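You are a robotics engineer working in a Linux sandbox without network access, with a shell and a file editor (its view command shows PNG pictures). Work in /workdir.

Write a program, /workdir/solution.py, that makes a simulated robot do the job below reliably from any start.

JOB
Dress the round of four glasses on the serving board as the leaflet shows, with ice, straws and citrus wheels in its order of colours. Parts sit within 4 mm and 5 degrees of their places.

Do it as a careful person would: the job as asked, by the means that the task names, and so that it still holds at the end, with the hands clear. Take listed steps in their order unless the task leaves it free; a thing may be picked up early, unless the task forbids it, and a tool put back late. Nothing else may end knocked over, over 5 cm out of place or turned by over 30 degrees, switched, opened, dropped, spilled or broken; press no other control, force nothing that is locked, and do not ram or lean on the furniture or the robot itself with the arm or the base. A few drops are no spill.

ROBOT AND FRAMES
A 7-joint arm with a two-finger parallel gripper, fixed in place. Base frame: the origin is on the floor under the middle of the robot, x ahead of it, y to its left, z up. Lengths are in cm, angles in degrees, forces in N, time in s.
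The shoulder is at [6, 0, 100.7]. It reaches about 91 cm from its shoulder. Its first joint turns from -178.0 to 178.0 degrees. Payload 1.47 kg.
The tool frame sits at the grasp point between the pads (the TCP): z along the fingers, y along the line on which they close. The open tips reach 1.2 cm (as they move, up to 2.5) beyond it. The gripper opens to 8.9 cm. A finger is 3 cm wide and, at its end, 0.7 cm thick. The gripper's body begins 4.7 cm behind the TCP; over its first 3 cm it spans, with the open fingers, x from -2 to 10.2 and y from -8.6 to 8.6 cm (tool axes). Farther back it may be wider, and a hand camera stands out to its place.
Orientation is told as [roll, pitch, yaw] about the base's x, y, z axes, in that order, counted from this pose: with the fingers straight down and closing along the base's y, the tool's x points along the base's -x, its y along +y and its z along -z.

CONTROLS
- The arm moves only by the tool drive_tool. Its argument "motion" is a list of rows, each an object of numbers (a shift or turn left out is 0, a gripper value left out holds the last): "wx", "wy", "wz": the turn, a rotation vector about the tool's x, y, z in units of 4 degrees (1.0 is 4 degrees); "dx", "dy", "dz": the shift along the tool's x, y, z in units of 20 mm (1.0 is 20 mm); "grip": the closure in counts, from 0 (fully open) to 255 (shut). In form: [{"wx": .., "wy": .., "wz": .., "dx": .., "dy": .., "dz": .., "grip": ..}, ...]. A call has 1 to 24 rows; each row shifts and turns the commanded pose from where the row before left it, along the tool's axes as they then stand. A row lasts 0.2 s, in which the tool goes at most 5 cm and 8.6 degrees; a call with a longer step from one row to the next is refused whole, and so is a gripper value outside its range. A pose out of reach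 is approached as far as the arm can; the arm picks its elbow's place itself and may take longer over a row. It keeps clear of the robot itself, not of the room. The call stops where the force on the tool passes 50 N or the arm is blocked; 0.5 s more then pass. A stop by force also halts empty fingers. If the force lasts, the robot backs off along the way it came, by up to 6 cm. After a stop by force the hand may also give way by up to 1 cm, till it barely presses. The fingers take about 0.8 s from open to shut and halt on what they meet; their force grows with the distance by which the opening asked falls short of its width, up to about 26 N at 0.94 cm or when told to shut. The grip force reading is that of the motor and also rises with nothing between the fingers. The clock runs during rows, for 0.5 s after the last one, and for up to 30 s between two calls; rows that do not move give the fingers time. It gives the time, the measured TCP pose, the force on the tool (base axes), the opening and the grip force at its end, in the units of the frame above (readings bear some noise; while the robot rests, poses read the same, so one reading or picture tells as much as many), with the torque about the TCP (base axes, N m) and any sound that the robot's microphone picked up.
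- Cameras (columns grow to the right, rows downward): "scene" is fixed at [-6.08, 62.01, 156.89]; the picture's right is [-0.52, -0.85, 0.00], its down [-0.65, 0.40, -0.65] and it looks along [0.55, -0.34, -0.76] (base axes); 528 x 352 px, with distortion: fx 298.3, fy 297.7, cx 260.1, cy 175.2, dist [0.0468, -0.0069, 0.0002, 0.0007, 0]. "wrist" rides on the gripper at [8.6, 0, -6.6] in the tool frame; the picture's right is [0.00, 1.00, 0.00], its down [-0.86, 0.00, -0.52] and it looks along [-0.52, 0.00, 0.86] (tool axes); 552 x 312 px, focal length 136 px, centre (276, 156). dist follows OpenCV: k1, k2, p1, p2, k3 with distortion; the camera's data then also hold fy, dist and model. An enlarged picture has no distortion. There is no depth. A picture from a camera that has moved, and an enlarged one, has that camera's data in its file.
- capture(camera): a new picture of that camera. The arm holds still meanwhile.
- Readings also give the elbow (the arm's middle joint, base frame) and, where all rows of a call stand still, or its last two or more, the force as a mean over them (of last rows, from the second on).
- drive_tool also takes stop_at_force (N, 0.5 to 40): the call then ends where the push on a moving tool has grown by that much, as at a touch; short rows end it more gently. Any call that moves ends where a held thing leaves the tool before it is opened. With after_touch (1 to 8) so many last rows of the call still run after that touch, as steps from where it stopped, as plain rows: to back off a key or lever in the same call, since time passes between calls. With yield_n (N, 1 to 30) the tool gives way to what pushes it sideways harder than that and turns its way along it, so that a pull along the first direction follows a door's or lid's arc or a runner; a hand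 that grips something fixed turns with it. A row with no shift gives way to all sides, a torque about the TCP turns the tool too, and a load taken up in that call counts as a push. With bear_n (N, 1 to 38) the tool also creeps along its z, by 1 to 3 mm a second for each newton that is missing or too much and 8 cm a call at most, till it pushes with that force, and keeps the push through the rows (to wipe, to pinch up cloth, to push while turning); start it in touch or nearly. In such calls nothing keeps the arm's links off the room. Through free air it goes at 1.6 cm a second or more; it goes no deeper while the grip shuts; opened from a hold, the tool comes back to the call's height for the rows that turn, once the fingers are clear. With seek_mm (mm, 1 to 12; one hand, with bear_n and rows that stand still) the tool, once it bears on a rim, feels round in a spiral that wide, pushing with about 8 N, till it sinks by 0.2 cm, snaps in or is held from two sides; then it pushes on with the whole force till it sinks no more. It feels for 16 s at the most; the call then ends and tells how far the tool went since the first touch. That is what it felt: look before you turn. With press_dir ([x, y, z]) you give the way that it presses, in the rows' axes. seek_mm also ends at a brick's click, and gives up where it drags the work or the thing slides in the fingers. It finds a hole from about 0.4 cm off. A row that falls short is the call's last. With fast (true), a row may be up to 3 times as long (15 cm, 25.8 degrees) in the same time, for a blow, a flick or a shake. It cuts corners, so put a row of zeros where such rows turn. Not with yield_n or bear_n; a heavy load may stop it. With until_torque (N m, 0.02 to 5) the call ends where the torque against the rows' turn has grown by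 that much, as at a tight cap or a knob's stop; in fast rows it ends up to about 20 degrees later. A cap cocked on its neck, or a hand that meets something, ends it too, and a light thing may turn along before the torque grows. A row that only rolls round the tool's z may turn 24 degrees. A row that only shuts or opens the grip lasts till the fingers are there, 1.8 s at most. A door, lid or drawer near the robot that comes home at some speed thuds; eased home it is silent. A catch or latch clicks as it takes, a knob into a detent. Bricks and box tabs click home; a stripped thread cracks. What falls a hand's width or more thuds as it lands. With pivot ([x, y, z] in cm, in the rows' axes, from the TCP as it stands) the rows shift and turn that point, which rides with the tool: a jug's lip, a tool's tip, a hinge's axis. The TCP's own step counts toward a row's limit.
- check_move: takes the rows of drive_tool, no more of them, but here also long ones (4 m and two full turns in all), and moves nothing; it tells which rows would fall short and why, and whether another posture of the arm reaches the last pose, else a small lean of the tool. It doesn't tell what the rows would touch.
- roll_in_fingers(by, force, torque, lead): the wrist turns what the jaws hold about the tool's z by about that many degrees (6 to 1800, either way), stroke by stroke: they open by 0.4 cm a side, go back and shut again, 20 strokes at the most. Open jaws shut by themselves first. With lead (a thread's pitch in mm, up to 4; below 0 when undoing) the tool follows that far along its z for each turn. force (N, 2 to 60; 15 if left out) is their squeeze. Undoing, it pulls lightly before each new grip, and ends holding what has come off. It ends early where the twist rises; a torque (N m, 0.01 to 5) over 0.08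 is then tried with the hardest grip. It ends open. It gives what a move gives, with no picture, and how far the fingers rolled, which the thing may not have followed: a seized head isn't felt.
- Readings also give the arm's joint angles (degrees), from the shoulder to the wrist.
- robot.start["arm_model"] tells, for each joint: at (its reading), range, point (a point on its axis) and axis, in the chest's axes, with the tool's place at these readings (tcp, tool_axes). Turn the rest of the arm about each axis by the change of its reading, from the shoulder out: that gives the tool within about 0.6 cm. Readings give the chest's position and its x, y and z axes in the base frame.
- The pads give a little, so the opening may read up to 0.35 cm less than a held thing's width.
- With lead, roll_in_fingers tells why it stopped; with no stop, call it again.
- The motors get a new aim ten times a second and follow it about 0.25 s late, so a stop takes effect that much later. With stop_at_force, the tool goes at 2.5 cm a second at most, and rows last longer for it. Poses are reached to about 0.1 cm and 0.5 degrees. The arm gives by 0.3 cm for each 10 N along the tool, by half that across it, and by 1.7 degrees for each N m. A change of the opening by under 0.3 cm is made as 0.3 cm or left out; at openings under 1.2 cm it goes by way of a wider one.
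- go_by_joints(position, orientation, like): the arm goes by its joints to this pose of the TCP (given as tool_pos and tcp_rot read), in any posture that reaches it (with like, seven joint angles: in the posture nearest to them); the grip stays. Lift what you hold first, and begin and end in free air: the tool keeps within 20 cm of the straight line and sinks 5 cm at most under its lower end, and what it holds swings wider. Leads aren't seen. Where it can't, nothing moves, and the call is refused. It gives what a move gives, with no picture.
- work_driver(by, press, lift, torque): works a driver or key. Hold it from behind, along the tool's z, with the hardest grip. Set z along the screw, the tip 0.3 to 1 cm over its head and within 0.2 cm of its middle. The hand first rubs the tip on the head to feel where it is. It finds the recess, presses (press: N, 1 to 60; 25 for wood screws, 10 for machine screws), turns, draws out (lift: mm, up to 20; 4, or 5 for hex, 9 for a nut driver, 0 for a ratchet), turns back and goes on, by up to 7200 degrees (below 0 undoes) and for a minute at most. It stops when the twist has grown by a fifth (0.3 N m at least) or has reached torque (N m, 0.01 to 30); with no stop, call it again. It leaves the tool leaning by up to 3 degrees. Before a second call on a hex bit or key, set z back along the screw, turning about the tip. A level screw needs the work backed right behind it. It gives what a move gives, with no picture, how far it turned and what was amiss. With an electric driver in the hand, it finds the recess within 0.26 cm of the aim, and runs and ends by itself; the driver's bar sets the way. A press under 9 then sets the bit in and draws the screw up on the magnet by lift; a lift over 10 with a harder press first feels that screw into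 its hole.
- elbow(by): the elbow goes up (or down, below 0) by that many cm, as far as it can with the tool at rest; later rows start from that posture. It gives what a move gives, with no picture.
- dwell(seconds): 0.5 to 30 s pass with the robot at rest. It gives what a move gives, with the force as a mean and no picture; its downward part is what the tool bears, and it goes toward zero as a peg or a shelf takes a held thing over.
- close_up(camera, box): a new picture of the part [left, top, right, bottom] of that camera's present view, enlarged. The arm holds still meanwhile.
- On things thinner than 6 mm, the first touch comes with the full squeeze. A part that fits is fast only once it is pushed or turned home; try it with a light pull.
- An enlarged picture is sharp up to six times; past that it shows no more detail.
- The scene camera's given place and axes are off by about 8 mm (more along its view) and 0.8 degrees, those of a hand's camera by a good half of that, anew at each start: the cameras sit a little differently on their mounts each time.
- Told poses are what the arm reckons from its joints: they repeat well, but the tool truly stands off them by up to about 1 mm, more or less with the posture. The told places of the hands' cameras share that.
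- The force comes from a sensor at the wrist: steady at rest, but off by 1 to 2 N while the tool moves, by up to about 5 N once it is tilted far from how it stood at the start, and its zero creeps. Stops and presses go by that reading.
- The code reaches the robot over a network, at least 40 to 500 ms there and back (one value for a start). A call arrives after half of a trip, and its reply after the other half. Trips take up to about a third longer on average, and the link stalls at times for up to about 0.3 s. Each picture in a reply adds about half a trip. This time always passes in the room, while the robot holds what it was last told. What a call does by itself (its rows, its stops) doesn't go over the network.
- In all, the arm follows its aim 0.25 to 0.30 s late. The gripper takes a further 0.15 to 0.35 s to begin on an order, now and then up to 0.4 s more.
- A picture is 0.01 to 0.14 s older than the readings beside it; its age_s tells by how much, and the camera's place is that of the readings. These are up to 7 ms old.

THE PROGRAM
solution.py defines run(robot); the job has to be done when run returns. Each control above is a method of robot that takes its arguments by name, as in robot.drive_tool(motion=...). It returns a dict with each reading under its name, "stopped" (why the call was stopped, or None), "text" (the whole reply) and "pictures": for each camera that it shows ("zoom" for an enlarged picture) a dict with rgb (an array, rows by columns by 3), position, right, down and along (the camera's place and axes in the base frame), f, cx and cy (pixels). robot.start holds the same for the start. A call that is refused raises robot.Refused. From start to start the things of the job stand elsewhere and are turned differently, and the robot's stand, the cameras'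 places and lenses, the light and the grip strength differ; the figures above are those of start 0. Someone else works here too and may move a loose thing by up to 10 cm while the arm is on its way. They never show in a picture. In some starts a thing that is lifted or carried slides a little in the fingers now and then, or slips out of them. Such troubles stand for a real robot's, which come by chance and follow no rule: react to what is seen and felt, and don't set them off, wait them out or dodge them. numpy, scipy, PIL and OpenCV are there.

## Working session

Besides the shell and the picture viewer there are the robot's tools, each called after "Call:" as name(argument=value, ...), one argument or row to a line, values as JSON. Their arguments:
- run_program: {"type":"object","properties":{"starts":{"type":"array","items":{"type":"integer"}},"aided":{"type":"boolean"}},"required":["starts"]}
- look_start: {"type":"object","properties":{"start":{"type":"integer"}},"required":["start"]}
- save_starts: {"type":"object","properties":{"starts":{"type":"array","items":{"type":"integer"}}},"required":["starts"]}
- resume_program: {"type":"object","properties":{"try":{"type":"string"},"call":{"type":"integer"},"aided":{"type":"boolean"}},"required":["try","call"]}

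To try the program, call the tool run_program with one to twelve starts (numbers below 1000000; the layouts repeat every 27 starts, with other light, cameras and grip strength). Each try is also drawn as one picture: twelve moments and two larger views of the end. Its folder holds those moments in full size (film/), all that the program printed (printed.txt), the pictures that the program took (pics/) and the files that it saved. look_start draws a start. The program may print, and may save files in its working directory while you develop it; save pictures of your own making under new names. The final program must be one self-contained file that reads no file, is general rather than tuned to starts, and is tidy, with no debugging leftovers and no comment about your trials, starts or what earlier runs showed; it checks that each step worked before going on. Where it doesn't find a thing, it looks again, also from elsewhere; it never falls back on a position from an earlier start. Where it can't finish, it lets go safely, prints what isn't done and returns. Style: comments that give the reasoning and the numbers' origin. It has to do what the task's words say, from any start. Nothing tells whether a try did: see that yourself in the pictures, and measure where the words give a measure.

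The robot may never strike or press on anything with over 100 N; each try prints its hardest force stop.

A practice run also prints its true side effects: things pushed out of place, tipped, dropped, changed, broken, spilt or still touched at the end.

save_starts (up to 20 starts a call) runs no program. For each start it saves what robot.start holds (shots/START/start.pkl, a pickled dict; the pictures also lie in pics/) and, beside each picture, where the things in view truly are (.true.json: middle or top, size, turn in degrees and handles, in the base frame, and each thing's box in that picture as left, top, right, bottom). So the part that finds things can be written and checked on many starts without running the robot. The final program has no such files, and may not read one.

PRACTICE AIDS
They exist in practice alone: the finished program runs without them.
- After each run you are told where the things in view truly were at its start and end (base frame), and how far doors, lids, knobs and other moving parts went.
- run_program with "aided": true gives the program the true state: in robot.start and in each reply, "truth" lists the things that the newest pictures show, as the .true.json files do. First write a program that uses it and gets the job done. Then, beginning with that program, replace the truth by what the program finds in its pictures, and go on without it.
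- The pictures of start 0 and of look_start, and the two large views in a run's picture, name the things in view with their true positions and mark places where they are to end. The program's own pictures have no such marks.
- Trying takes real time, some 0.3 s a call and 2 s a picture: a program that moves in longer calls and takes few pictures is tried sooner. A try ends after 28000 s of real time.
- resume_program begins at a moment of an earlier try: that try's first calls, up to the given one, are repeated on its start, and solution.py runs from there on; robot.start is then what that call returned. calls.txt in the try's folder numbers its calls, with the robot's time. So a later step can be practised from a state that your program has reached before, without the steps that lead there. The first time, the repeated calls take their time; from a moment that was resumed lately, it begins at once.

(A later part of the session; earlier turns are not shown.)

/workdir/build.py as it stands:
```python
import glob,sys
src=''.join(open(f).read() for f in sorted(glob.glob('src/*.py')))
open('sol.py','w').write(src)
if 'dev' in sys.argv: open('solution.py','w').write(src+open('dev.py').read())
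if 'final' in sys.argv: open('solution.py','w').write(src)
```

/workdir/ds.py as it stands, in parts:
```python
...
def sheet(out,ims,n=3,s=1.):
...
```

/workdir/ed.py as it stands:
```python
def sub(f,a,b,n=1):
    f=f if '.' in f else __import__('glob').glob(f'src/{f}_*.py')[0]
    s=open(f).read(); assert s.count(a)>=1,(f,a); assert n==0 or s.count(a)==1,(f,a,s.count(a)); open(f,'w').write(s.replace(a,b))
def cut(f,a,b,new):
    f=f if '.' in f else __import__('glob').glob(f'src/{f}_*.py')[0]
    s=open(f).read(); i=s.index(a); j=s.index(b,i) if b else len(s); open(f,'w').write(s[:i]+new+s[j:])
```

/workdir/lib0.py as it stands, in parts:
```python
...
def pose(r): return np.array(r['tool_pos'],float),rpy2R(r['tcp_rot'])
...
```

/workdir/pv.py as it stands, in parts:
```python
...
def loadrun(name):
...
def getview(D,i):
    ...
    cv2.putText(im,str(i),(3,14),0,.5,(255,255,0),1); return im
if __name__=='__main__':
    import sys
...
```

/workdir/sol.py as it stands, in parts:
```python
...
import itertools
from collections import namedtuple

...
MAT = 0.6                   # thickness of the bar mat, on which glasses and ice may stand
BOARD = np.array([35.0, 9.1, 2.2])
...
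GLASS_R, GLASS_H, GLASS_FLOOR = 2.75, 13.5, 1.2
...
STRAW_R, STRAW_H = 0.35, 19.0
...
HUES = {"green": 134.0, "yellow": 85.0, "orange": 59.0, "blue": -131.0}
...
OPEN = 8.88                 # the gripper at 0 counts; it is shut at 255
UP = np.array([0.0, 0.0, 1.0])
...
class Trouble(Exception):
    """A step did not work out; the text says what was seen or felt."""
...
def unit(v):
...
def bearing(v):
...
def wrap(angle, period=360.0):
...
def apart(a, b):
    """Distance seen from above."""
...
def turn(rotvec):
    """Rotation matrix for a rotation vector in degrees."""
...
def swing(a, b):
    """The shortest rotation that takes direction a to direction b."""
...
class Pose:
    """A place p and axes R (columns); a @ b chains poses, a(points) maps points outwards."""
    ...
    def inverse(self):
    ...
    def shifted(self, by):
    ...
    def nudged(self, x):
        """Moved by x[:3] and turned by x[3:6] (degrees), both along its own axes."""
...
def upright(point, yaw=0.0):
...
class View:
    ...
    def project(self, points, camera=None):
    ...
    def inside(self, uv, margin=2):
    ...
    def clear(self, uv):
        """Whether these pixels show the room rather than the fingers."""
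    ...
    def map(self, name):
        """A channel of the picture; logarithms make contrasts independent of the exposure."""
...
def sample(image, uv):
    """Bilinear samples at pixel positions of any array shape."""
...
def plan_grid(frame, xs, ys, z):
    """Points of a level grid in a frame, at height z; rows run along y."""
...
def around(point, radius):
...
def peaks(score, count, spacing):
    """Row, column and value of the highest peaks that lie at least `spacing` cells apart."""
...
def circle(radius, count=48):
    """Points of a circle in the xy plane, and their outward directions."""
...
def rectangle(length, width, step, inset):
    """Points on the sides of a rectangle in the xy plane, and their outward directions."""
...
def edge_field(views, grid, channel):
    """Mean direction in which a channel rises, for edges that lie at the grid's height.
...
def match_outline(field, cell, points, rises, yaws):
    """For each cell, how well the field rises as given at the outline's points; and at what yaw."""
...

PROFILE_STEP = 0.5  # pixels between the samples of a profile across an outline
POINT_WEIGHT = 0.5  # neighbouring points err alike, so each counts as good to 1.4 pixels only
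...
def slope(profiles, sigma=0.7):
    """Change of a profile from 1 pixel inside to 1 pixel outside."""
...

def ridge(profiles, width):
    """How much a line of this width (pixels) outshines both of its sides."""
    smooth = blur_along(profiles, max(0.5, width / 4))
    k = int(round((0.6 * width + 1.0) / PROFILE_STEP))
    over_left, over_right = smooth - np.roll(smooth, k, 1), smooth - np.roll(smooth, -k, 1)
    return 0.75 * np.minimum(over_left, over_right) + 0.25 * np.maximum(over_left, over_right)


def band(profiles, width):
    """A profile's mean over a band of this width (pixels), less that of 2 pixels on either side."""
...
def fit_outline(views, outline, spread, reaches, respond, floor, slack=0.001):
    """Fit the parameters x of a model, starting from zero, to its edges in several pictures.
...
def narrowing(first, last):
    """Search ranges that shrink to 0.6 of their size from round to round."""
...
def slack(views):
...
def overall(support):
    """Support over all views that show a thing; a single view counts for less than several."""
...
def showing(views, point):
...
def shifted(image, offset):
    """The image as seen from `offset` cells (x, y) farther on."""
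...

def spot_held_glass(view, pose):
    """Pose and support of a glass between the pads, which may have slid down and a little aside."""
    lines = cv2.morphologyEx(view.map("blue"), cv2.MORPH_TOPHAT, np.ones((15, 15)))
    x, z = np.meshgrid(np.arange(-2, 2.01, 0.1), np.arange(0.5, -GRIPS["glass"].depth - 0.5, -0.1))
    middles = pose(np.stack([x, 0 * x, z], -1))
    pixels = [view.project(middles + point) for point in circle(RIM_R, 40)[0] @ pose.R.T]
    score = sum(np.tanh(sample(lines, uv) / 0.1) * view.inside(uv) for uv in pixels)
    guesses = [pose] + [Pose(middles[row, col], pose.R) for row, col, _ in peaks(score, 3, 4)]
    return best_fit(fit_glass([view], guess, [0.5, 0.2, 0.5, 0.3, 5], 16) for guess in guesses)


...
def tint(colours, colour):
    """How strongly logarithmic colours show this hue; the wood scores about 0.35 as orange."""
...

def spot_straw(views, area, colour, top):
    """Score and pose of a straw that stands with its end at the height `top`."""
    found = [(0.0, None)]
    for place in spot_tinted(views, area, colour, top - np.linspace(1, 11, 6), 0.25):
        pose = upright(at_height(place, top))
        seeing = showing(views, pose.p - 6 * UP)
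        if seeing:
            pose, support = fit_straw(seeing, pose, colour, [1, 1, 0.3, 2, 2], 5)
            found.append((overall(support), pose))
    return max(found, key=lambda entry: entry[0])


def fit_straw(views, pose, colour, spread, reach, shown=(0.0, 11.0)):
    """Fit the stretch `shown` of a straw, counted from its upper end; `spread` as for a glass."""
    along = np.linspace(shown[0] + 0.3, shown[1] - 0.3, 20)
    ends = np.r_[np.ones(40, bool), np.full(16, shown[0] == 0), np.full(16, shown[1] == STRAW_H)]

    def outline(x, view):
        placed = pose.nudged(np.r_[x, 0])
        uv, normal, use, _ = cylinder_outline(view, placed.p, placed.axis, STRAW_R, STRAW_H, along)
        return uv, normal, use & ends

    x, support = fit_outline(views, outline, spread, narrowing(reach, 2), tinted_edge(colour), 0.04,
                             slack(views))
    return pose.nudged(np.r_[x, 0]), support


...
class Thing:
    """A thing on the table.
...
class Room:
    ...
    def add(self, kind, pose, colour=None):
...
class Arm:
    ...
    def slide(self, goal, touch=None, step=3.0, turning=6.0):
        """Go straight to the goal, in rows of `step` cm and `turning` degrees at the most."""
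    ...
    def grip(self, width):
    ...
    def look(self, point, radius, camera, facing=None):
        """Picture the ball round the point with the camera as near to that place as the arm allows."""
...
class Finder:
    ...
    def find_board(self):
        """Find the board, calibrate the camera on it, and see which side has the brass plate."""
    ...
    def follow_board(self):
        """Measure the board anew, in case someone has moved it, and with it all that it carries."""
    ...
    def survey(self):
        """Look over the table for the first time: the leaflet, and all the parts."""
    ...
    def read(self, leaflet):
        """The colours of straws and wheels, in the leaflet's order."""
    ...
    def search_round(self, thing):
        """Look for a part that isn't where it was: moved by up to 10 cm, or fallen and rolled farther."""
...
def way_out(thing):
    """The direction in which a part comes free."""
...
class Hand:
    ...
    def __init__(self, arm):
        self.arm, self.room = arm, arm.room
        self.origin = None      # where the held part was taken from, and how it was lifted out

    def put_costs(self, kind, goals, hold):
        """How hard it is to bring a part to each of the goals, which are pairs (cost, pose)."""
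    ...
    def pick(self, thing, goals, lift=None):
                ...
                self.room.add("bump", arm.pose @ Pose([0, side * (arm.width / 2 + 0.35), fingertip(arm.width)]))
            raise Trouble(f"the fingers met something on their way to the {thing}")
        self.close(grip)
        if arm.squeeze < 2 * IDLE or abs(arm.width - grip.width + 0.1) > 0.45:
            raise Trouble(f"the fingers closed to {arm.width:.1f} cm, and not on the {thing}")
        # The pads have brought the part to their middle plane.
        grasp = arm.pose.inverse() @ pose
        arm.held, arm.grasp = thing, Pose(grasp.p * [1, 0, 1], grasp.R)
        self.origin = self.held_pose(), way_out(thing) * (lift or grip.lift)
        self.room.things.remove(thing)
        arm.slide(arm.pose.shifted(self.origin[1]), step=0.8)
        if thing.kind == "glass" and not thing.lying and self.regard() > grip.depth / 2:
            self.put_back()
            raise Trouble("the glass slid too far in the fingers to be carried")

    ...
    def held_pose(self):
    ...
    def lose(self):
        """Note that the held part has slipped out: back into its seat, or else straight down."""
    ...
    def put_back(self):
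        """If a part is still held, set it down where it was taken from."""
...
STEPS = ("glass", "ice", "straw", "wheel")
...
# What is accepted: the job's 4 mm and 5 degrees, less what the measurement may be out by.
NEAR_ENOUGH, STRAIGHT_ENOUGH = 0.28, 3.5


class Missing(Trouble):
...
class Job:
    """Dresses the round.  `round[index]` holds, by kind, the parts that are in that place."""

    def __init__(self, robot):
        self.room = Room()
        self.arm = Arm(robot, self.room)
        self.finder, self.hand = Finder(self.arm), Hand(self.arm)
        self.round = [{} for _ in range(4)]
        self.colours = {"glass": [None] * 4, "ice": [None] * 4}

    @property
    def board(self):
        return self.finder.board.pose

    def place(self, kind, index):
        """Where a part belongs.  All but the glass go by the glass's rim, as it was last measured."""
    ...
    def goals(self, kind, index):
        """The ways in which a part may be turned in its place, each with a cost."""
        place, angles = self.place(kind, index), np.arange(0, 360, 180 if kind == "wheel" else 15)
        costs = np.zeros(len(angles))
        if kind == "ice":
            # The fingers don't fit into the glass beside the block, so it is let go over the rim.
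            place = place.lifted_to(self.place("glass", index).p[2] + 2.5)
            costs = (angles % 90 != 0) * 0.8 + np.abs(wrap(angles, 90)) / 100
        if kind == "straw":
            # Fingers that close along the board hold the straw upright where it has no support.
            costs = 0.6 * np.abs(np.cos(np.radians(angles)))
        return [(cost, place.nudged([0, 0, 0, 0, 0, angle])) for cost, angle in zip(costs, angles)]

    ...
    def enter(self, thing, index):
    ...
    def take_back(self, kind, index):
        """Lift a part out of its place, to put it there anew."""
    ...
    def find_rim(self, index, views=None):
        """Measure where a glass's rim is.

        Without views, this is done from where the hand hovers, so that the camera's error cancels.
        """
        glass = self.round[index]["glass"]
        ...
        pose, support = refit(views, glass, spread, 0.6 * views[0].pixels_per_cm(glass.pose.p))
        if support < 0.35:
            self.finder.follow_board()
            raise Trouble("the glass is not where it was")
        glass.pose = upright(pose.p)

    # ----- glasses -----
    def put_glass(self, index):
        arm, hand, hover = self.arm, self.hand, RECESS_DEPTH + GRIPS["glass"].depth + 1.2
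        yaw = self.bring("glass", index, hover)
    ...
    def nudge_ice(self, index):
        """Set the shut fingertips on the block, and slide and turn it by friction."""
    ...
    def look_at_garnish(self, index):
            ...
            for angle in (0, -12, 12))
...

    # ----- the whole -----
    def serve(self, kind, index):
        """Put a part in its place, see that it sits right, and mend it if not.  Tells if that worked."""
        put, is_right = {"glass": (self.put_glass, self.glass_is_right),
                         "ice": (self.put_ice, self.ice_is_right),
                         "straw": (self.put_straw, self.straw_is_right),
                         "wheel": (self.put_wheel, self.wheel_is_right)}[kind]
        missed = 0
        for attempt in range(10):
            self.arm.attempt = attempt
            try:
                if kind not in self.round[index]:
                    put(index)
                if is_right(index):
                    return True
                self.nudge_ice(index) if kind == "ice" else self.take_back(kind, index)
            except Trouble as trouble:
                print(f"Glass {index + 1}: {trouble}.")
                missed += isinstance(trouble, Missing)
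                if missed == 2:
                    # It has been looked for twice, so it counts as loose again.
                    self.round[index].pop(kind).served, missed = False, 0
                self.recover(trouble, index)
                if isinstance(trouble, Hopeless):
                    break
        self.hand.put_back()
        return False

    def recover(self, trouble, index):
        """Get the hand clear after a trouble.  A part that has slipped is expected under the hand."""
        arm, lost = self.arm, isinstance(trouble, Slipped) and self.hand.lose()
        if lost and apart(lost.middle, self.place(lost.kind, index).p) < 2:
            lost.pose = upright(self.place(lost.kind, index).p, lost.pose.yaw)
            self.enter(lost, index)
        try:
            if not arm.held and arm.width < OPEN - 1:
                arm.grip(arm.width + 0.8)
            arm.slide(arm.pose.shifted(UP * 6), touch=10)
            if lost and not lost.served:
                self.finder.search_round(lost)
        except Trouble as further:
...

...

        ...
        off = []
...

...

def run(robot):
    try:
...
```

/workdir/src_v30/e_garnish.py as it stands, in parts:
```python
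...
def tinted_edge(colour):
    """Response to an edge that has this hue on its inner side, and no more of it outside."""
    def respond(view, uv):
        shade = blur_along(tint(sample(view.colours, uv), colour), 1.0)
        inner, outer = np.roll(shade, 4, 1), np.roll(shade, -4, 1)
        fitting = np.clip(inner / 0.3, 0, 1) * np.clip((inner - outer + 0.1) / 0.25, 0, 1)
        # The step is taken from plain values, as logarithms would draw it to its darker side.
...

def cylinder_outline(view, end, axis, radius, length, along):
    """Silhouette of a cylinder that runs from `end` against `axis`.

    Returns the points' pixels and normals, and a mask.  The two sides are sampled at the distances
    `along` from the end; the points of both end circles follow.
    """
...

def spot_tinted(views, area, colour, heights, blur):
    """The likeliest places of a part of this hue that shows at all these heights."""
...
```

```bash
cd /workdir && cat > e2.py <<'EOF'
from ed import *
sub('a','from collections import namedtuple','from collections import Counter, namedtuple')
sub('j','''NEAR_ENOUGH, STRAIGHT_ENOUGH = 0.28, 3.5
''','''NEAR_ENOUGH, STRAIGHT_ENOUGH = 0.28, 3.5
ATTEMPTS = 14       # at each part, before it is given up
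''')
sub('j','''    """Dresses the round.  `round[index]` holds, by kind, the parts that are in that place."""
''','''    """Dresses the round.  A part of it is named by its kind and the index of its glass."""
''')
sub('j','''        self.round = [{} for _ in range(4)]
        self.colours = {"glass": [None] * 4, "ice": [None] * 4}
''','''        self.colours = {"glass": [None] * 4, "ice": [None] * 4}
        self.round = [{} for _ in range(4)]     # for each glass, by kind, what has been put there
        self.right = set()                      # the parts that have been seen to sit right
        self.attempts, self.misses = Counter(), Counter()
''')
sub('j','''            costs = 0.6 * np.abs(np.cos(np.radians(angles)))''','''            costs = 1.5 * np.abs(np.cos(np.radians(angles)))''')
sub('j','''        if support < 0.35:
            self.finder.follow_board()
            raise Trouble("the glass is not where it was")
''','''        if support < 0.35:
            self.finder.follow_board()
            self.misses["rim", index] += 1
            if self.misses["rim", index] > 1:
                self.right.discard(("glass", index))
            raise Trouble("the glass is not where it was")
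        self.misses["rim", index] = 0
''')
cut('j','    # ----- the whole -----','def run(robot):','''    # ----- the whole -----
    def wanted(self):
        """All the parts of the round, in the order of the leaflet's steps."""
        return [(kind, index) for kind in STEPS for index in range(4)
                if kind != "wheel" or self.colours[kind][index]]

    def next_part(self):
        """The first part that is still to be put right, and can be."""
        for kind, index in self.wanted():
            ready = kind == "glass" or ("glass", index) in self.right
            if ready and (kind, index) not in self.right and self.attempts[kind, index] < ATTEMPTS:
                return kind, index

    def serve(self, kind, index):
        """One attempt at a part: put it in its place, see how it sits, and set about mending it."""
        put, is_right = {"glass": (self.put_glass, self.glass_is_right),
                         "ice": (self.put_ice, self.ice_is_right),
                         "straw": (self.put_straw, self.straw_is_right),
                         "wheel": (self.put_wheel, self.wheel_is_right)}[kind]
        held, placed = self.arm.held, kind in self.round[index]
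        if held and (placed or self.hand.mishaps > 2
                     or (held.kind, held.colour) != (kind, self.colours[kind][index])):
            self.hand.put_back()
        if not placed:
            put(index)
        if is_right(index):
            self.right.add((kind, index))
        elif kind == "ice":
            self.nudge_ice(index)
        else:
            self.take_back(kind, index)
        self.misses[kind, index] = 0

    def write_off(self, kind, index):
        """Count a part as loose again, and with a glass all that it held."""
        for lost in list(self.round[index]) if kind == "glass" else [kind]:
            self.round[index].pop(lost).served = False
            self.right.discard((lost, index))
        self.misses[kind, index] = 0

    def recover(self, trouble, kind, index):
        """Take note of a trouble, and get the hand clear."""
        arm, lost = self.arm, isinstance(trouble, Slipped) and self.hand.lose()
        print(f"Glass {index + 1}: {trouble}.")
        self.hand.mishaps += 1
        if isinstance(trouble, Hopeless):
            self.attempts[kind, index] = ATTEMPTS
        if isinstance(trouble, Missing):
            self.misses[kind, index] += 1
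            if self.misses[kind, index] > 1:
                self.write_off(kind, index)
        if lost and lost.kind == kind and apart(lost.middle, self.place(kind, index).p) < 2:
            # What slips out right over its place has most likely dropped into it.
            lost.pose = upright(self.place(kind, index).p, lost.pose.yaw)
            self.enter(lost, index)
        try:
            if not arm.held and arm.width < OPEN - 1:
                arm.grip(arm.width + 0.8)
            arm.slide(arm.pose.shifted(UP * 6), touch=10)
            if lost and not lost.served:
                self.finder.search_round(lost)
        except Slipped:
            self.hand.lose()
        except Trouble as further:
            print(f"While backing off: {further}.")

    def work(self):
        """Serve the parts in their order, until all are right or given up."""
        while part := self.next_part():
            self.arm.attempt = self.attempts[part]
            self.attempts[part] += 1
            try:
                self.serve(*part)
            except Trouble as trouble:
                self.recover(trouble, *part)
        self.hand.put_back()

    def review(self):
        """Look the garnish over once more, since a later step may have rocked a straw or a wheel."""
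        for index in range(4):
            checks = {"straw": self.straw_is_right, "wheel": self.wheel_is_right}
            doubtful = {(kind, index) for kind in checks} & self.right
            try:
                views = doubtful and self.look_at_garnish(index)
                doubtful -= {(kind, index) for kind, _ in doubtful if checks[kind](index, views)}
            except Trouble as trouble:
                print(f"Glass {index + 1}: {trouble}.")
            self.right -= doubtful

    def run(self):
        self.finder.find_board()
        self.colours["straw"], self.colours["wheel"] = self.finder.read(self.finder.survey())
        while self.next_part():
            self.work()
            self.review()
        undone = [part for part in self.wanted() if part not in self.right]
        for kind, index in undone:
            print(f"Not done: the {kind} of place {index + 1}.")
        if not undone:
            print("The round is dressed.")
        self.arm.look(self.board.p + 10 * UP, 12, self.board.p + 45 * UP)


''')
sub('i','''        self.origin = None      # where the held part was taken from, and how it was lifted out
''','''        self.origin = None      # where the held part was taken from, and how it was lifted out
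        self.mishaps = 0        # since it was taken; after several, a new hold is worth trying
''')
sub('i','''        self.origin = self.held_pose(), way_out(thing) * (lift or grip.lift)
''','''        self.origin, self.mishaps = (self.held_pose(), way_out(thing) * (lift or grip.lift)), 0
''')
EOF
python e2.py && python build.py && python -c "import sol" && python --version
```

```text
Python 3.13.15
```

```bash
cd /workdir && python pv.py 028_start0 48 51 52 028_start18 39 42 43 028_start15 39 42 43
```

```text
(no output)
```

View /workdir/v/a.png

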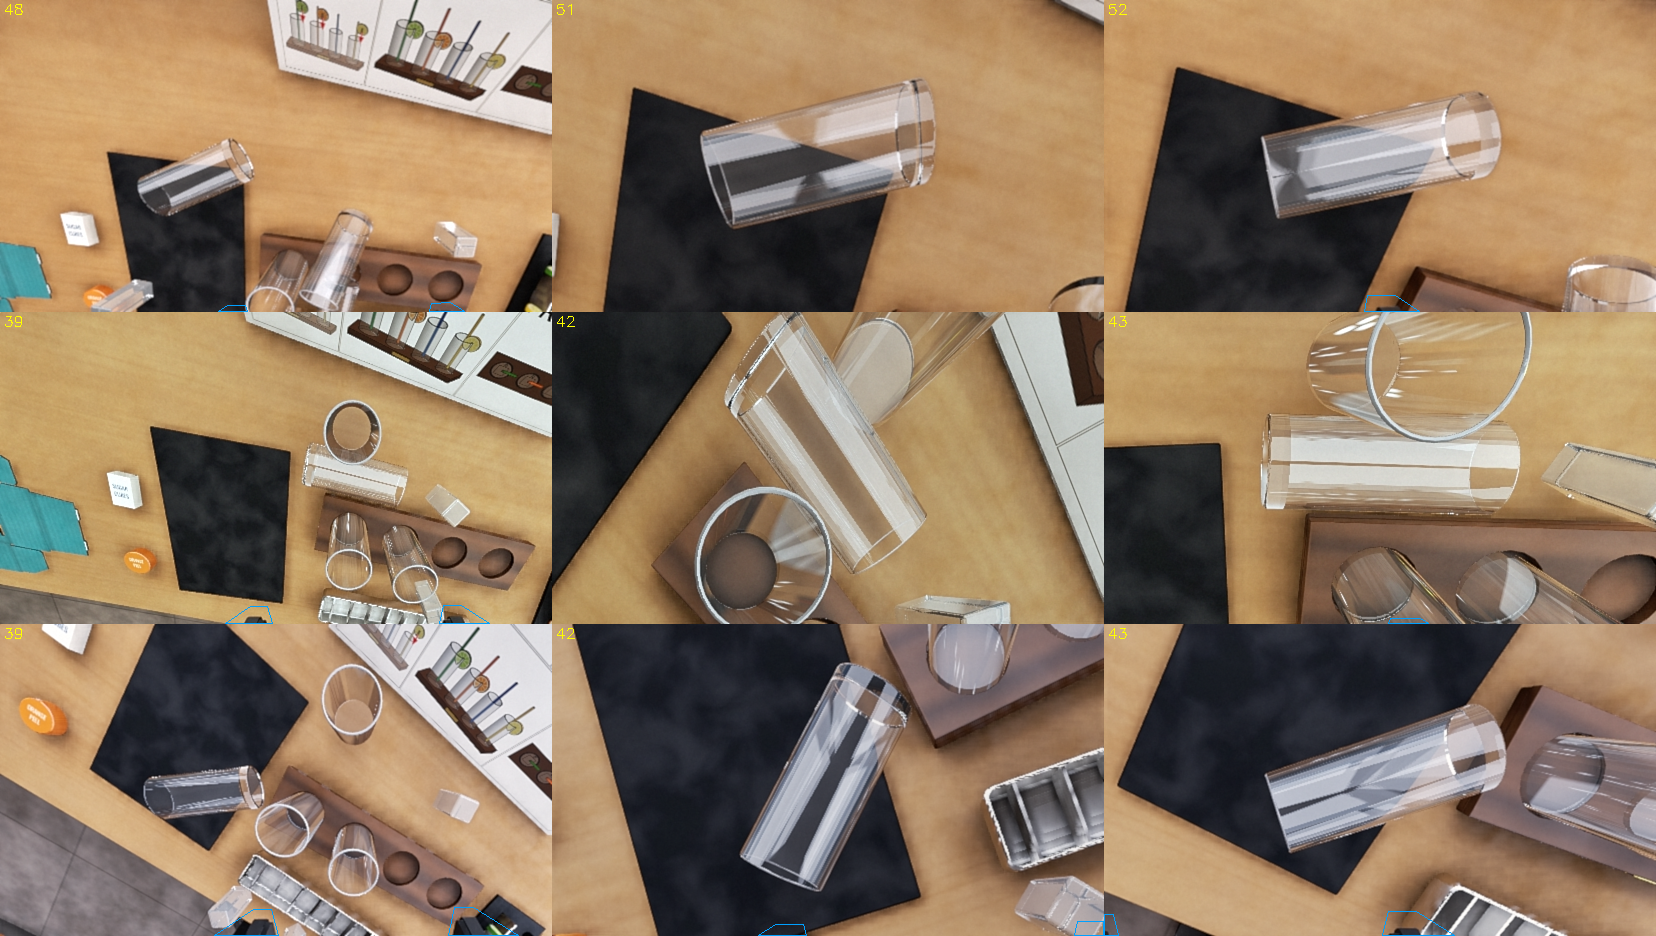

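```bash
cd /workdir && cat > m5.py <<'EOF'
from pv import *
import re
def cases(kind):
    out=[]
    for f in sorted(glob.glob('runs/028*/log.txt')):
        for l in open(f):
            m=re.search(r'XX (\w+) (\w+) from (\S+) (\S+) \S+ to (\S+) (\S+) (\S+) dist \S+ tilt (\S+) yaw (\S+) (\[.*\])',l)
            if m and m[1]==kind: out.append(dict(run=f.split('/')[1],colour=None if m[2]=='None' else m[2],src=np.array([float(m[3]),float(m[4]),76.]),c=np.array([float(m[k]) for k in(5,6,7)]),tilt=float(m[8]),yaw=float(m[9]),ids=eval(m[10])))
    return out
_R={}
def run_(n):
    if n not in _R: _R.clear(); _R[n]=loadrun(n)
    return _R[n]
if __name__=='__main__':
    ims=[]
    for c in cases('glass'):
        if abs(c['tilt']-90)>12: continue
        D=run_(c['run']); v=getview(D,c['ids'][4])
        best=None
        # rectified top view at axis height, x along the true axis
        g=plan_grid(upright(c['c'],c['yaw']+90),np.arange(-9,9,.035),np.arange(-4.5,4.5,.035),c['c'][2])
        im=sample(v.rgb,v.project(g)); cv2.putText(im,c['run'][4:]+' %d'%c['yaw'],(3,14),0,.5,(255,255,0),1); ims.append(im)
    sheet('v/a.png',ims,3,1)
EOF
python m5.py
```

```text
(no output)
```

View /workdir/v/a.png

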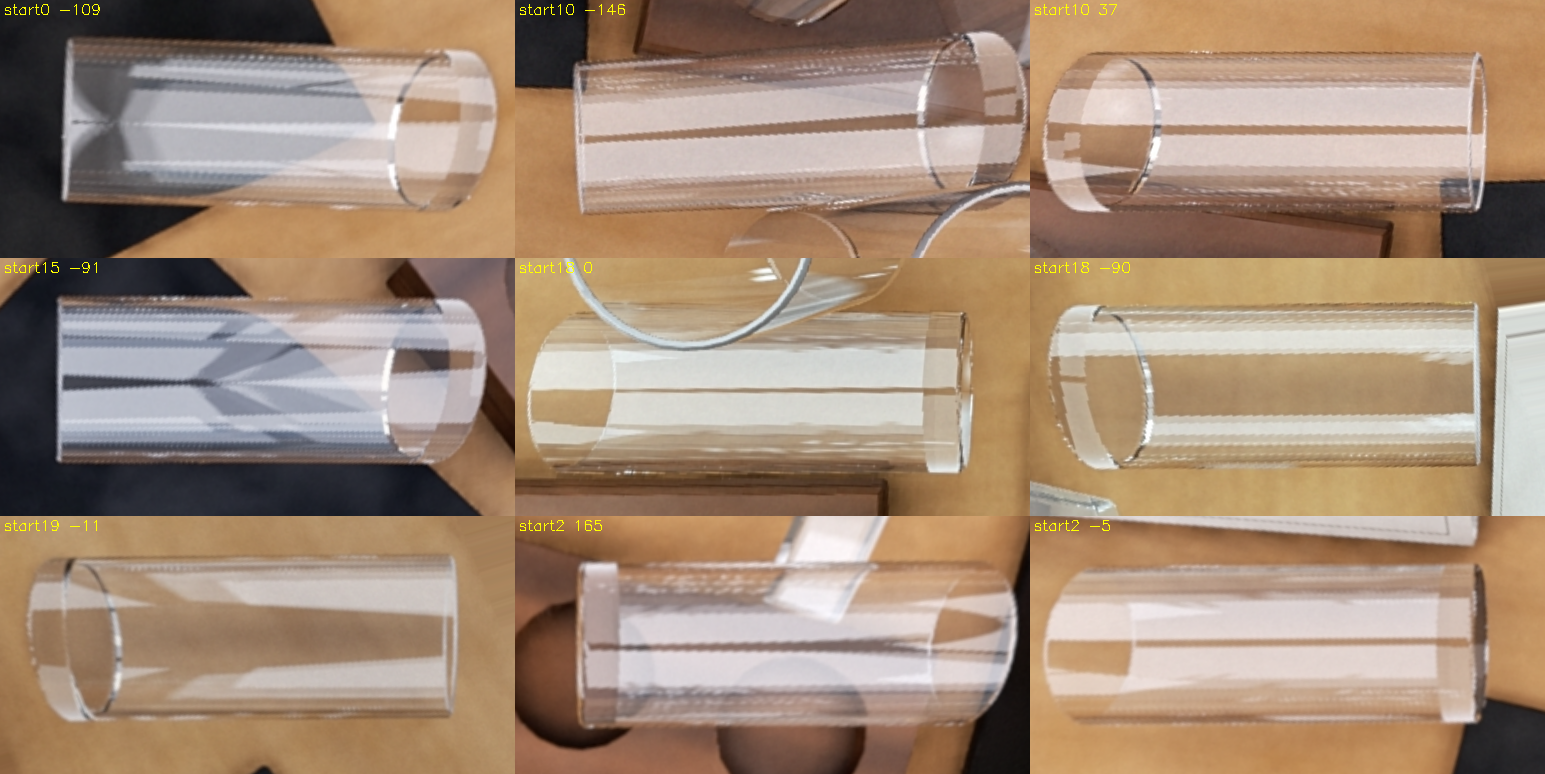

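```bash
cd /workdir && cat > e2.py <<'EOF'
from ed import *
s=open('src/e_garnish.py').read(); i=s.index('def cylinder_outline'); j=s.index('def spot_tinted'); block=s[i:j]
cut('e','def cylinder_outline','def spot_tinted','')
block=block.replace('Returns the points\' pixels and normals, and a mask.  The two sides are sampled at the distances\n    `along` from the end; the points of both end circles follow.','Returns pixels, normals, a mask and the points.  The two sides are sampled at the distances\n    `along` from the end; the points of both end circles follow.')
sub('b','PROFILE_STEP = 0.5',block+'PROFILE_STEP = 0.5')
sub('c','def spot_held_glass','''def fit_lying_glass(views, pose, spread, reach):
    """Fit the silhouette of a glass on its side, which is paler than what it lies on."""
    end, along = Pose(UP * GLASS_H / 2), np.linspace(0.5, GLASS_H - 0.5, 26)
    middle = pose @ end.inverse()

    def outline(x, view):
        placed = middle.nudged(np.r_[x, 0]) @ end
        return cylinder_outline(view, placed.p, placed.axis, GLASS_R, GLASS_H, along)[:3]

    x, support = fit_outline(views, outline, spread, narrowing(reach, 2), icy_edge, 0.025, slack(views))
    return middle.nudged(np.r_[x, 0]) @ end, support


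def rim_first(views, pose):
    """The lying glass's pose at its open end.  At the other, the thick base shows as a pale band."""
    ends, bands = [pose, pose.nudged([0, 0, -GLASS_H, 180, 0, 0])], np.zeros(2)
    outs = circle(1.0, 72)[1]
    for view, (k, end) in itertools.product(views, enumerate(ends)):
        # Only the flanks count, as the lamps glare on the side that faces the camera.
        facing = outs @ unit(end.inverse()(view.camera.p) * [1, 1, 0])
        flanks = GLASS_R * outs[(facing > 0.25) & (facing < 0.75)]
        outer, inner = (sample(view.map("icy"), view.project(end(flanks - UP * (GLASS_FLOOR + step))))
                        for step in (-0.5, 0.5))
        bands[k] += np.median(outer - inner)
    return ends[int(np.argmin(bands))], bands


def spot_lying_glasses(views, area, table):
    """Scores and poses of glasses that have fallen over, onto the table or onto the board."""
    cell, found = 0.35, []
    points, outs = rectangle(GLASS_H + 0.6, 2 * GLASS_R + 0.2, cell, 0.3)
    for floor in MAT / 3, BOARD[2]:
        grid = area.grid(cell, table + floor + GLASS_R)
        field = edge_field(views, grid, "icy")
        score, yaws = match_outline(field, cell, points, -outs, np.arange(0, 180, 5.0))
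        for row, col, value in peaks(score, 5, 4 / cell):
            seeing = showing(views, grid[row, col])
            axes = turn(UP * (area.frame.yaw + yaws[row, col])) @ turn([0, 90, 0])
            if value > 0.12 and seeing:
                guess = Pose(grid[row, col] + axes[:, 2] * GLASS_H / 2, axes)
                pose, support = fit_lying_glass(seeing, guess, [0.7, 1, 1, 6, 4], 8)
                found.append((overall(support), pose))
    return found


def spot_held_glass''')
sub('d','''    def respond(view, uv):
        return -slope(sample(view.map("icy"), uv))

    x, support = fit_outline(views, outline, spread, narrowing(reach, 2), respond, 0.025, slack(views))''','''    x, support = fit_outline(views, outline, spread, narrowing(reach, 2), icy_edge, 0.025, slack(views))''')
sub('b','def ridge(','''def icy_edge(view, uv):
    """Response to an edge with ice or glass on its inner side, where it is brighter and bluer."""
    return -slope(sample(view.map("icy"), uv))


def ridge(''')
EOF
python e2.py && python build.py && cat > t21.py <<'EOF'
from m5 import *
import time
f=lambda v,n=2:' '.join('%.*f'%(n,x) for x in np.atleast_1d(v))
for c in cases('glass'):
    D=run_(c['run']); V=[getview(D,i) for i in c['ids']]
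    t0=time.time(); F=sorted(spot_lying_glasses(V[:2],around(c['src'],19),74.0),key=lambda e:-e[0])
    mids=[Thing('glass',p).middle for s,p in F]; d=[np.linalg.norm(m-c['c']) for m in mids]
    print(c['run'][4:],'tilt',c['tilt'],'z %.1f'%c['c'][2],' '.join('%.2f(%.1f)'%(s,e) for (s,p),e in list(zip(F,d))[:5]),'%.1fs'%(time.time()-t0))
    if F and min(d)<3:
        p=F[int(np.argmax([s*(e<3) for (s,p),e in zip(F,d)]))][1]
        p,s=fit_lying_glass(V[4:],p,[1,1,1,8,8],20); p,b=rim_first(V[4:],p)
        print('      close',f(s),'err',f(Thing('glass',p).middle-c['c']),'tilt %.1f'%p.tilt,'yaw %.1f'%wrap(bearing(p.axis)-c['yaw']-90),'bands',f(b))
EOF
python t21.py
```

```text
start0 tilt 46.0 z 80.5 0.54(16.4) 0.49(15.9) 0.48(15.7) 0.42(11.3) 0.33(4.6) 0.3s
      close 0.24 0.52 err -0.99 -0.29 -1.65 tilt 67.9 yaw 145.5 bands 0.23 0.06
start0 tilt 90.0 z 77.3 0.69(0.5) 0.68(0.6) 0.49(3.1) 0.41(23.6) 0.37(22.6) 0.3s
      close 0.93 0.66 err 0.04 -0.08 0.03 tilt 88.7 yaw -178.7 bands 0.01 0.14
start10 tilt 99.0 z 77.7 0.65(0.1) 0.61(0.3) 0.61(25.9) 0.59(26.5) 0.55(24.7) 0.3s
      close 0.71 0.80 err 0.02 0.00 0.09 tilt 98.6 yaw 177.4 bands -0.06 -0.03
start10 tilt 90.0 z 76.8 0.68(0.4) 0.65(0.2) 0.36(11.8) 0.32(12.0) 0.30(4.3) 0.3s
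      close 0.72 0.70 err -0.11 -0.13 -0.10 tilt 89.3 yaw -0.3 bands -0.01 0.35
start15 tilt 90.0 z 77.3 0.75(0.4) 0.74(0.3) 0.61(17.8) 0.54(18.3) 0.46(16.5) 0.3s
      close 0.79 0.68 err -0.17 -0.13 -0.03 tilt 89.4 yaw 179.9 bands 0.39 -0.05
start15 tilt 0.0 z 80.7 0.67(20.5) 0.49(12.8) 0.46(12.1) 0.44(12.8) 0.38(13.4) 0.4s
start18 tilt 90.0 z 76.7 0.73(0.6) 0.54(0.7) 0.46(14.4) 0.44(14.6) 0.40(4.2) 0.3s
      close 0.68 0.74 err -0.12 0.03 0.17 tilt 88.8 yaw -179.8 bands 0.12 -0.13
start18 tilt 90.0 z 76.8 0.79(20.1) 0.78(20.1) 0.47(0.5) 0.42(15.2) 0.41(0.8) 0.3s
      close 0.66 0.64 err -0.07 0.13 -0.35 tilt 89.8 yaw -0.1 bands -0.00 0.44
start19 tilt 90.0 z 76.8 0.59(27.6) 0.53(27.2) 0.52(0.4) 0.44(0.7) 0.38(26.0) 0.4s
      close 0.64 0.58 err 0.08 0.01 0.07 tilt 89.5 yaw -0.2 bands 0.05 0.17
start19 tilt 74.0 z 80.1 0.65(16.1) 0.65(16.2) 0.58(2.7) 0.58(19.6) 0.57(18.3) 0.3s
      close 0.50 0.57 err -0.10 -0.25 -1.14 tilt 78.9 yaw -84.8 bands 0.37 0.16
start2 tilt 90.0 z 78.9 0.69(0.5) 0.58(15.2) 0.57(19.7) 0.53(13.1) 0.51(22.0) 0.4s
      close 0.66 0.72 err 0.02 -0.07 0.08 tilt 89.7 yaw -0.3 bands 0.57 -0.27
start2 tilt 90.0 z 76.8 0.72(0.4) 0.71(0.6) 0.45(8.4) 0.43(8.0) 0.38(6.6) 0.4s
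      close 0.59 0.81 err -0.03 -0.09 -0.03 tilt 88.7 yaw -1.2 bands -0.14 -0.04
```

```bash
cd /workdir && cat > t21.py <<'EOF'
from m5 import *
f=lambda v,n=2:' '.join('%.*f'%(n,x) for x in np.atleast_1d(v))
plus={('start0',-109),('start10',-146),('start15',-91),('start18',0),('start2',-5)}
def meas(view,end,mode):
    outs=circle(1.0,90)[1]; facing=outs@unit(end.inverse()(view.camera.p)*[1,1,0])
    sel=(facing>.25)&(facing<.75) if mode==0 else facing>.25
    P=GLASS_R*outs[sel]; d=np.arange(.2,2.6,.05)
    prof=sample(view.map('icy'),view.project(end(P[:,None]-d[None,:,None]*UP)))
    if mode==0: return np.median(prof[:,10]-prof[:,30])
    st=np.abs(prof[:,:-8]-prof[:,8:]); dd=d[4:-4]
    st=np.tanh(st/.15).mean(0) if mode==1 else np.median(st,0)
    return st[np.abs(dd-1.2)<.25].max()-st[dd>1.8].mean()
for c in cases('glass'):
    if abs(c['tilt']-90)>12: continue
    D=run_(c['run']); V=[getview(D,i) for i in c['ids']]
    sgn=-1 if (c['run'][4:],int(c['yaw'])) in plus else 1
    R=turn(UP*(c['yaw']+90+(sgn<0)*180))@turn([0,90,0]); p=Pose(c['c']+R[:,2]*6.75,R)
    p,s=fit_lying_glass(V[3:],p,[1,1,1,8,8],20); ends=[p,p.nudged([0,0,-GLASS_H,180,0,0])]
    print(c['run'][4:],c['yaw'],' | '.join(f([meas(v,ends[1],m)-meas(v,ends[0],m) for v in V[3:]]) for m in range(3)))
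EOF
python t21.py
```

```text
start0 -109.0 0.06 -0.03 0.22 | 0.18 0.44 0.60 | 0.12 0.08 0.17
start10 -146.0 0.00 0.17 0.12 | 0.33 0.41 0.63 | 0.07 0.15 0.19
start10 37.0 0.13 -0.08 0.09 | 0.08 0.48 0.72 | 0.08 0.24 0.19
start15 -91.0 -0.00 0.11 0.36 | 0.21 0.37 0.69 | 0.10 0.07 0.22
start18 0.0 0.08 0.18 0.36 | 0.27 0.64 0.41 | 0.24 0.17 0.26
start18 -90.0 -0.19 0.14 0.20 | 0.47 0.39 0.27 | 0.20 0.22 0.16
start19 -11.0 0.10 0.05 0.09 | 0.62 0.23 0.28 | 0.15 0.07 0.26
start2 165.0 0.23 0.21 0.20 | 0.01 0.60 0.50 | 0.25 0.16 0.26
start2 -5.0 0.06 0.13 0.09 | 0.39 0.60 0.50 | 0.38 0.14 0.14
```

```bash
cd /workdir && cat > e2.py <<'EOF'
from ed import *
cut('c','def rim_first','def spot_lying_glasses','''def rim_first(views, pose):
    """The lying glass's pose at its open end.  At the other, the floor draws a ring on the wall."""
    def ring(view, end):
        outs = circle(1.0, 90)[1]
        wall = GLASS_R * outs[outs @ unit(end.inverse()(view.camera.p) * [1, 1, 0]) > 0.25]
        depths = GLASS_FLOOR + np.arange(-0.4, 1.45, 0.1)
        shades = sample(view.map("icy"), view.project(end(wall[:, None] - depths[:, None] * UP)))
        steps = np.tanh(np.abs(shades[:, 4:] - shades[:, :-4]) / 0.15).mean(0)
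        return steps[:5].max() - steps[8:].mean()

    ends = pose, pose.nudged([0, 0, -GLASS_H, 180, 0, 0])
    return min(ends, key=lambda end: sum(ring(view, end) for view in views))


''')
cut('e','def spot_tinted','def spot_straw','''def tint_map(view, colour):
    """From 0 to 1, how plainly each pixel shows a part of this hue."""
    if ("tint", colour) not in view.maps:
        tints = {name: tint(view.colours, name) for name in HUES}
        # The table fills much of any picture, so what is no stronger than that isn't a part.
        shade = np.clip((tints[colour] - np.percentile(tints[colour], 75) - 0.08) / 0.25, 0, 1)
        view.maps["tint", colour] = np.float32(shade * (tints[colour] >= np.max(list(tints.values()), 0)))
    return view.maps["tint", colour]


def seen_in(views, maps, points):
    """The sum of the pictures' maps at the points, and how many of the pictures show each."""
    total, count = 0, 0
    for view, image in zip(views, maps):
        uv = view.project(points)
        seen = view.inside(uv) & view.clear(uv)
        total, count = total + seen * sample(image, uv), count + seen
    return np.array([total, count])


def spot_tinted(views, area, colour, heights, blur):
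    """The likeliest places of a part of this hue that shows at all these heights."""
    cell, maps = 0.25, [tint_map(view, colour) for view in views]
    total, count = sum(seen_in(views, maps, area.grid(cell, z)) for z in heights)
    score = np.float32(total / (count + 0.5 * len(heights)))
    score = cv2.GaussianBlur(score, (0, 0), blur / cell) - cv2.GaussianBlur(score, (0, 0), 2 / cell)
    grid = area.grid(cell, heights[-1])
    return [grid[row, col] for row, col, value in peaks(score, 4, 2.5 / cell) if value > 0.03]


''')
sub('e','def fit_straw(','''def spot_fallen_straw(views, area, colour, table):
    """Score and pose of a straw that lies or leans anyhow: the best line through tinted points."""
    maps = [tint_map(view, colour) for view in views]
    points = []
    for z in table + np.arange(STRAW_R, STRAW_H, 0.5):
        grid = area.grid(0.4, z)
        total, count = seen_in(views, maps, grid)
        points += list(grid[total > 0.5 * count + 0.4])
    if not points:
        return 0.0, None
    first, second = np.array(points)[np.random.default_rng(0).integers(len(points), size=(2, 3000))]
    axes = unit(second - first + 1e-3 * UP)
    lines = first[:, None] + np.arange(-STRAW_H, STRAW_H + 0.1, 0.5)[:, None] * axes[:, None]
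    # A straw is tinted all along its length and not beside it, unlike the wheels and the print.
    aside = 0.9 * unit(np.cross(axes, UP + [0.01, 0, 0]))[:, None]
    middle, left, right = (total / (count + 0.5) for total, count in
                           (seen_in(views, maps, lines + k * aside) for k in (0, -1, 1)))
    evidence = (middle - (left + right) / 2) * (lines[..., 2] > table - 0.3)
    score = cv2.blur(evidence, (int(2 * STRAW_H) + 1, 1), borderType=cv2.BORDER_CONSTANT)
    line, step = np.unravel_index(np.argmax(score), score.shape)
    axis = axes[line] if axes[line, 2] > 0 else -axes[line]
    pose = Pose(lines[line, step] + axis * STRAW_H / 2, swing(UP, axis))
    pose, support = fit_straw(showing(views, lines[line, step]) or views, pose, colour, [1, 1, 1, 4, 4], 8,
                              (0.0, STRAW_H))
    return overall(support), pose


def fit_straw(''')
EOF
python e2.py && python build.py && cat > t21.py <<'EOF'
from m5 import *
import time
f=lambda v,n=2:' '.join('%.*f'%(n,x) for x in np.atleast_1d(v))
for c in cases('straw'):
    D=run_(c['run']); V=[getview(D,i) for i in c['ids']]
    t0=time.time(); s,p=spot_fallen_straw(V[:3],around(c['src'],22),c['colour'],74.0); t1=time.time()-t0
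    s2,p2=spot_fallen_straw(V[3:],around(c['c'],11),c['colour'],74.0)
    d=lambda s,p:'none' if p is None else '%.2f err %s tilt %.0f'%(s,f(p.R.T@(Thing('straw',p).middle-c['c']),1),p.tilt)
    print(c['run'][4:],c['colour'],c['ids'][0],'tilt',c['tilt'],'z %.1f |'%c['c'][2],d(s,p),'|',d(s2,p2))
print(t1)
EOF
python t21.py
```

```text
start0 green 75 tilt 0.0 z 83.5 | 0.14 err 13.7 -13.8 14.2 tilt 15 | 0.76 err 0.0 -0.1 -0.0 tilt 0
start0 yellow 84 tilt 90.0 z 74.3 | 0.89 err 0.3 -0.1 0.0 tilt 90 | 0.88 err 0.2 -0.2 -0.0 tilt 90
start0 orange 93 tilt 79.0 z 76.2 | 0.81 err 0.1 0.1 -0.1 tilt 79 | 0.78 err 0.1 0.0 -0.1 tilt 79
start0 blue 102 tilt 90.0 z 76.5 | 0.87 err 0.2 -0.1 0.1 tilt 90 | 0.89 err 0.1 -0.1 -0.0 tilt 90
start10 green 79 tilt 0.0 z 85.7 | 0.32 err 14.7 -11.5 10.9 tilt 16 | 0.81 err -0.0 -0.1 -0.1 tilt 0
start10 yellow 88 tilt 1.0 z 85.7 | 0.88 err 0.1 -0.1 -0.1 tilt 1 | 0.88 err 0.0 -0.1 -0.0 tilt 1
start10 orange 97 tilt 0.0 z 85.9 | 0.50 err -20.8 12.5 -6.1 tilt 37 | 0.54 err 5.0 4.7 -10.2 tilt 30
start10 blue 106 tilt 124.0 z 80.0 | 0.77 err 0.1 -0.0 -0.2 tilt 56 | 0.83 err 0.1 -0.0 -0.1 tilt 56
start15 green 75 tilt 74.0 z 78.1 | 0.85 err -0.1 -0.0 -0.0 tilt 74 | 0.84 err -0.2 -0.0 -0.0 tilt 74
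start15 yellow 84 tilt 90.0 z 75.1 | 0.83 err -0.0 -0.0 0.2 tilt 90 | 0.85 err -0.1 -0.0 -0.2 tilt 90
start15 orange 93 tilt 75.0 z 78.0 | 0.87 err -5.6 8.9 -8.4 tilt 80 | 0.87 err -5.8 8.7 -8.5 tilt 80
start15 blue 102 tilt 1.0 z 84.7 | 0.81 err -0.0 -0.1 -0.1 tilt 1 | 0.87 err -0.1 -0.2 -0.1 tilt 1
start18 green 72 tilt 128.0 z 80.6 | 0.74 err -0.3 0.0 -0.1 tilt 50 | 0.81 err -0.1 0.0 -0.0 tilt 51
start18 yellow 81 tilt 1.0 z 83.5 | 0.83 err -0.2 0.1 0.3 tilt 1 | 0.85 err -0.1 0.0 0.1 tilt 1
start18 orange 90 tilt 87.0 z 74.8 | 0.76 err -0.1 0.2 -0.0 tilt 91 | 0.75 err -0.1 0.1 0.0 tilt 93
start18 blue 99 tilt 0.0 z 85.7 | 0.76 err -0.1 0.0 -0.0 tilt 1 | 0.41 err 7.2 -1.4 -14.6 tilt 45
start19 green 75 tilt 18.0 z 85.4 | 0.83 err 0.1 -0.2 -0.2 tilt 18 | 0.18 err 0.9 2.7 9.5 tilt 37
start19 yellow 84 tilt 9.0 z 85.8 | 0.75 err 0.2 -0.2 0.3 tilt 8 | 0.50 err 6.0 5.8 -7.3 tilt 14
start19 orange 93 tilt 0.0 z 85.7 | 0.81 err 0.1 -0.1 0.1 tilt 0 | 0.84 err 0.1 -0.1 -0.0 tilt 0
start19 blue 102 tilt 84.0 z 77.1 | 0.78 err 0.1 -0.1 -0.1 tilt 83 | 0.81 err 0.1 -0.1 0.0 tilt 84
start2 green 75 tilt 110.0 z 77.6 | 0.80 err -0.0 -0.0 -0.1 tilt 69 | 0.73 err -0.0 -0.0 -0.1 tilt 69
start2 yellow 84 tilt 0.0 z 84.7 | 0.82 err 0.0 -0.1 -0.2 tilt 0 | 0.87 err 0.0 -0.1 -0.1 tilt 0
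start2 orange 93 tilt 82.0 z 75.7 | 0.87 err 0.1 -0.1 -0.0 tilt 81 | 0.85 err 0.0 -0.0 -0.1 tilt 81
start2 blue 102 tilt 1.0 z 83.5 | 0.71 err -0.1 0.1 -0.4 tilt 1 | 0.81 err -0.0 0.0 -0.2 tilt 1
0.2241058349609375
```

```bash
cd /workdir && cat > t21.py <<'EOF'
from m5 import *
f=lambda v,n=2:' '.join('%.*f'%(n,x) for x in np.atleast_1d(v))
for c in cases('glass'):
    D=run_(c['run']); V=[getview(D,i) for i in c['ids']]; B=[getview(D,i) for i in range(9,21)]
    F=sorted(spot_lying_glasses(V[:3],around(c['src'],19),74.0),key=lambda e:-e[0]); o=[]; seen=[]
    for s,p in F:
        m=Thing('glass',p).middle
        if any(np.linalg.norm(m-q)<2 for q in seen): continue
        seen.append(m)
        S=showing(B,m); b=overall(fit_lying_glass(S,p,[.1]*5,3)[1]) if S else -1
        o.append('%.2f-%.2f(%.0f)'%(s,b,np.linalg.norm(m-c['c'])))
    print(c['run'][4:],'tilt',c['tilt'],*o[:5])
print([int(getview(D,i).f) for i in range(5,26)])
EOF
python t21.py
```

```text
start0 tilt 46.0 0.58-0.40(16) 0.54-0.41(15) 0.52-0.22(11) 0.39-0.43(15) 0.33-0.09(4)
start0 tilt 90.0 0.72-0.08(0) 0.43-0.45(24) 0.43-0.11(3) 0.39-0.08(23) 0.36-0.40(27)
start10 tilt 99.0 0.61-0.15(0) 0.59-0.49(23) 0.53-0.36(25) 0.53-0.39(23) 0.38-0.14(4)
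start10 tilt 90.0 0.66-0.14(0) 0.38-0.13(4) 0.36-0.39(14) 0.36-0.21(12) 0.30-0.16(14)
start15 tilt 90.0 0.82-0.17(0) 0.61-0.43(18) 0.49-0.23(16) 0.47-0.15(3) 0.36-0.16(4)
start15 tilt 0.0 0.69-0.27(23) 0.67-0.17(21) 0.43-0.22(15) 0.40-0.33(16) 0.37-0.35(16)
start18 tilt 90.0 0.75-0.22(1) 0.40-0.42(17) 0.40-0.30(5) 0.35-0.37(17) 0.34-0.17(10)
start18 tilt 90.0 0.78-0.24(20) 0.55-0.09(1) 0.40-0.39(17) 0.36-0.23(14) 0.35-0.25(24)
start19 tilt 90.0 0.59-0.07(0) 0.58-0.20(27) 0.53-0.11(29) 0.43-0.05(3) 0.35-0.18(21)
start19 tilt 74.0 0.59-0.26(16) 0.49-0.24(19) 0.46-0.15(1) 0.35-0.36(9) 0.32-0.21(12)
start2 tilt 90.0 0.74-0.13(0) 0.56-0.40(14) 0.44-0.21(16) 0.43-0.34(20) 0.37-0.18(4)
start2 tilt 90.0 0.69-0.08(0) 0.40-0.31(11) 0.40-0.23(7) 0.39-0.27(9) 0.38-0.29(14)
[325, 362, 407, 407, 271, 271, 271, 271, 271, 271, 271, 250, 250, 250, 250, 250, 543, 543, 543, 465, 325]
```

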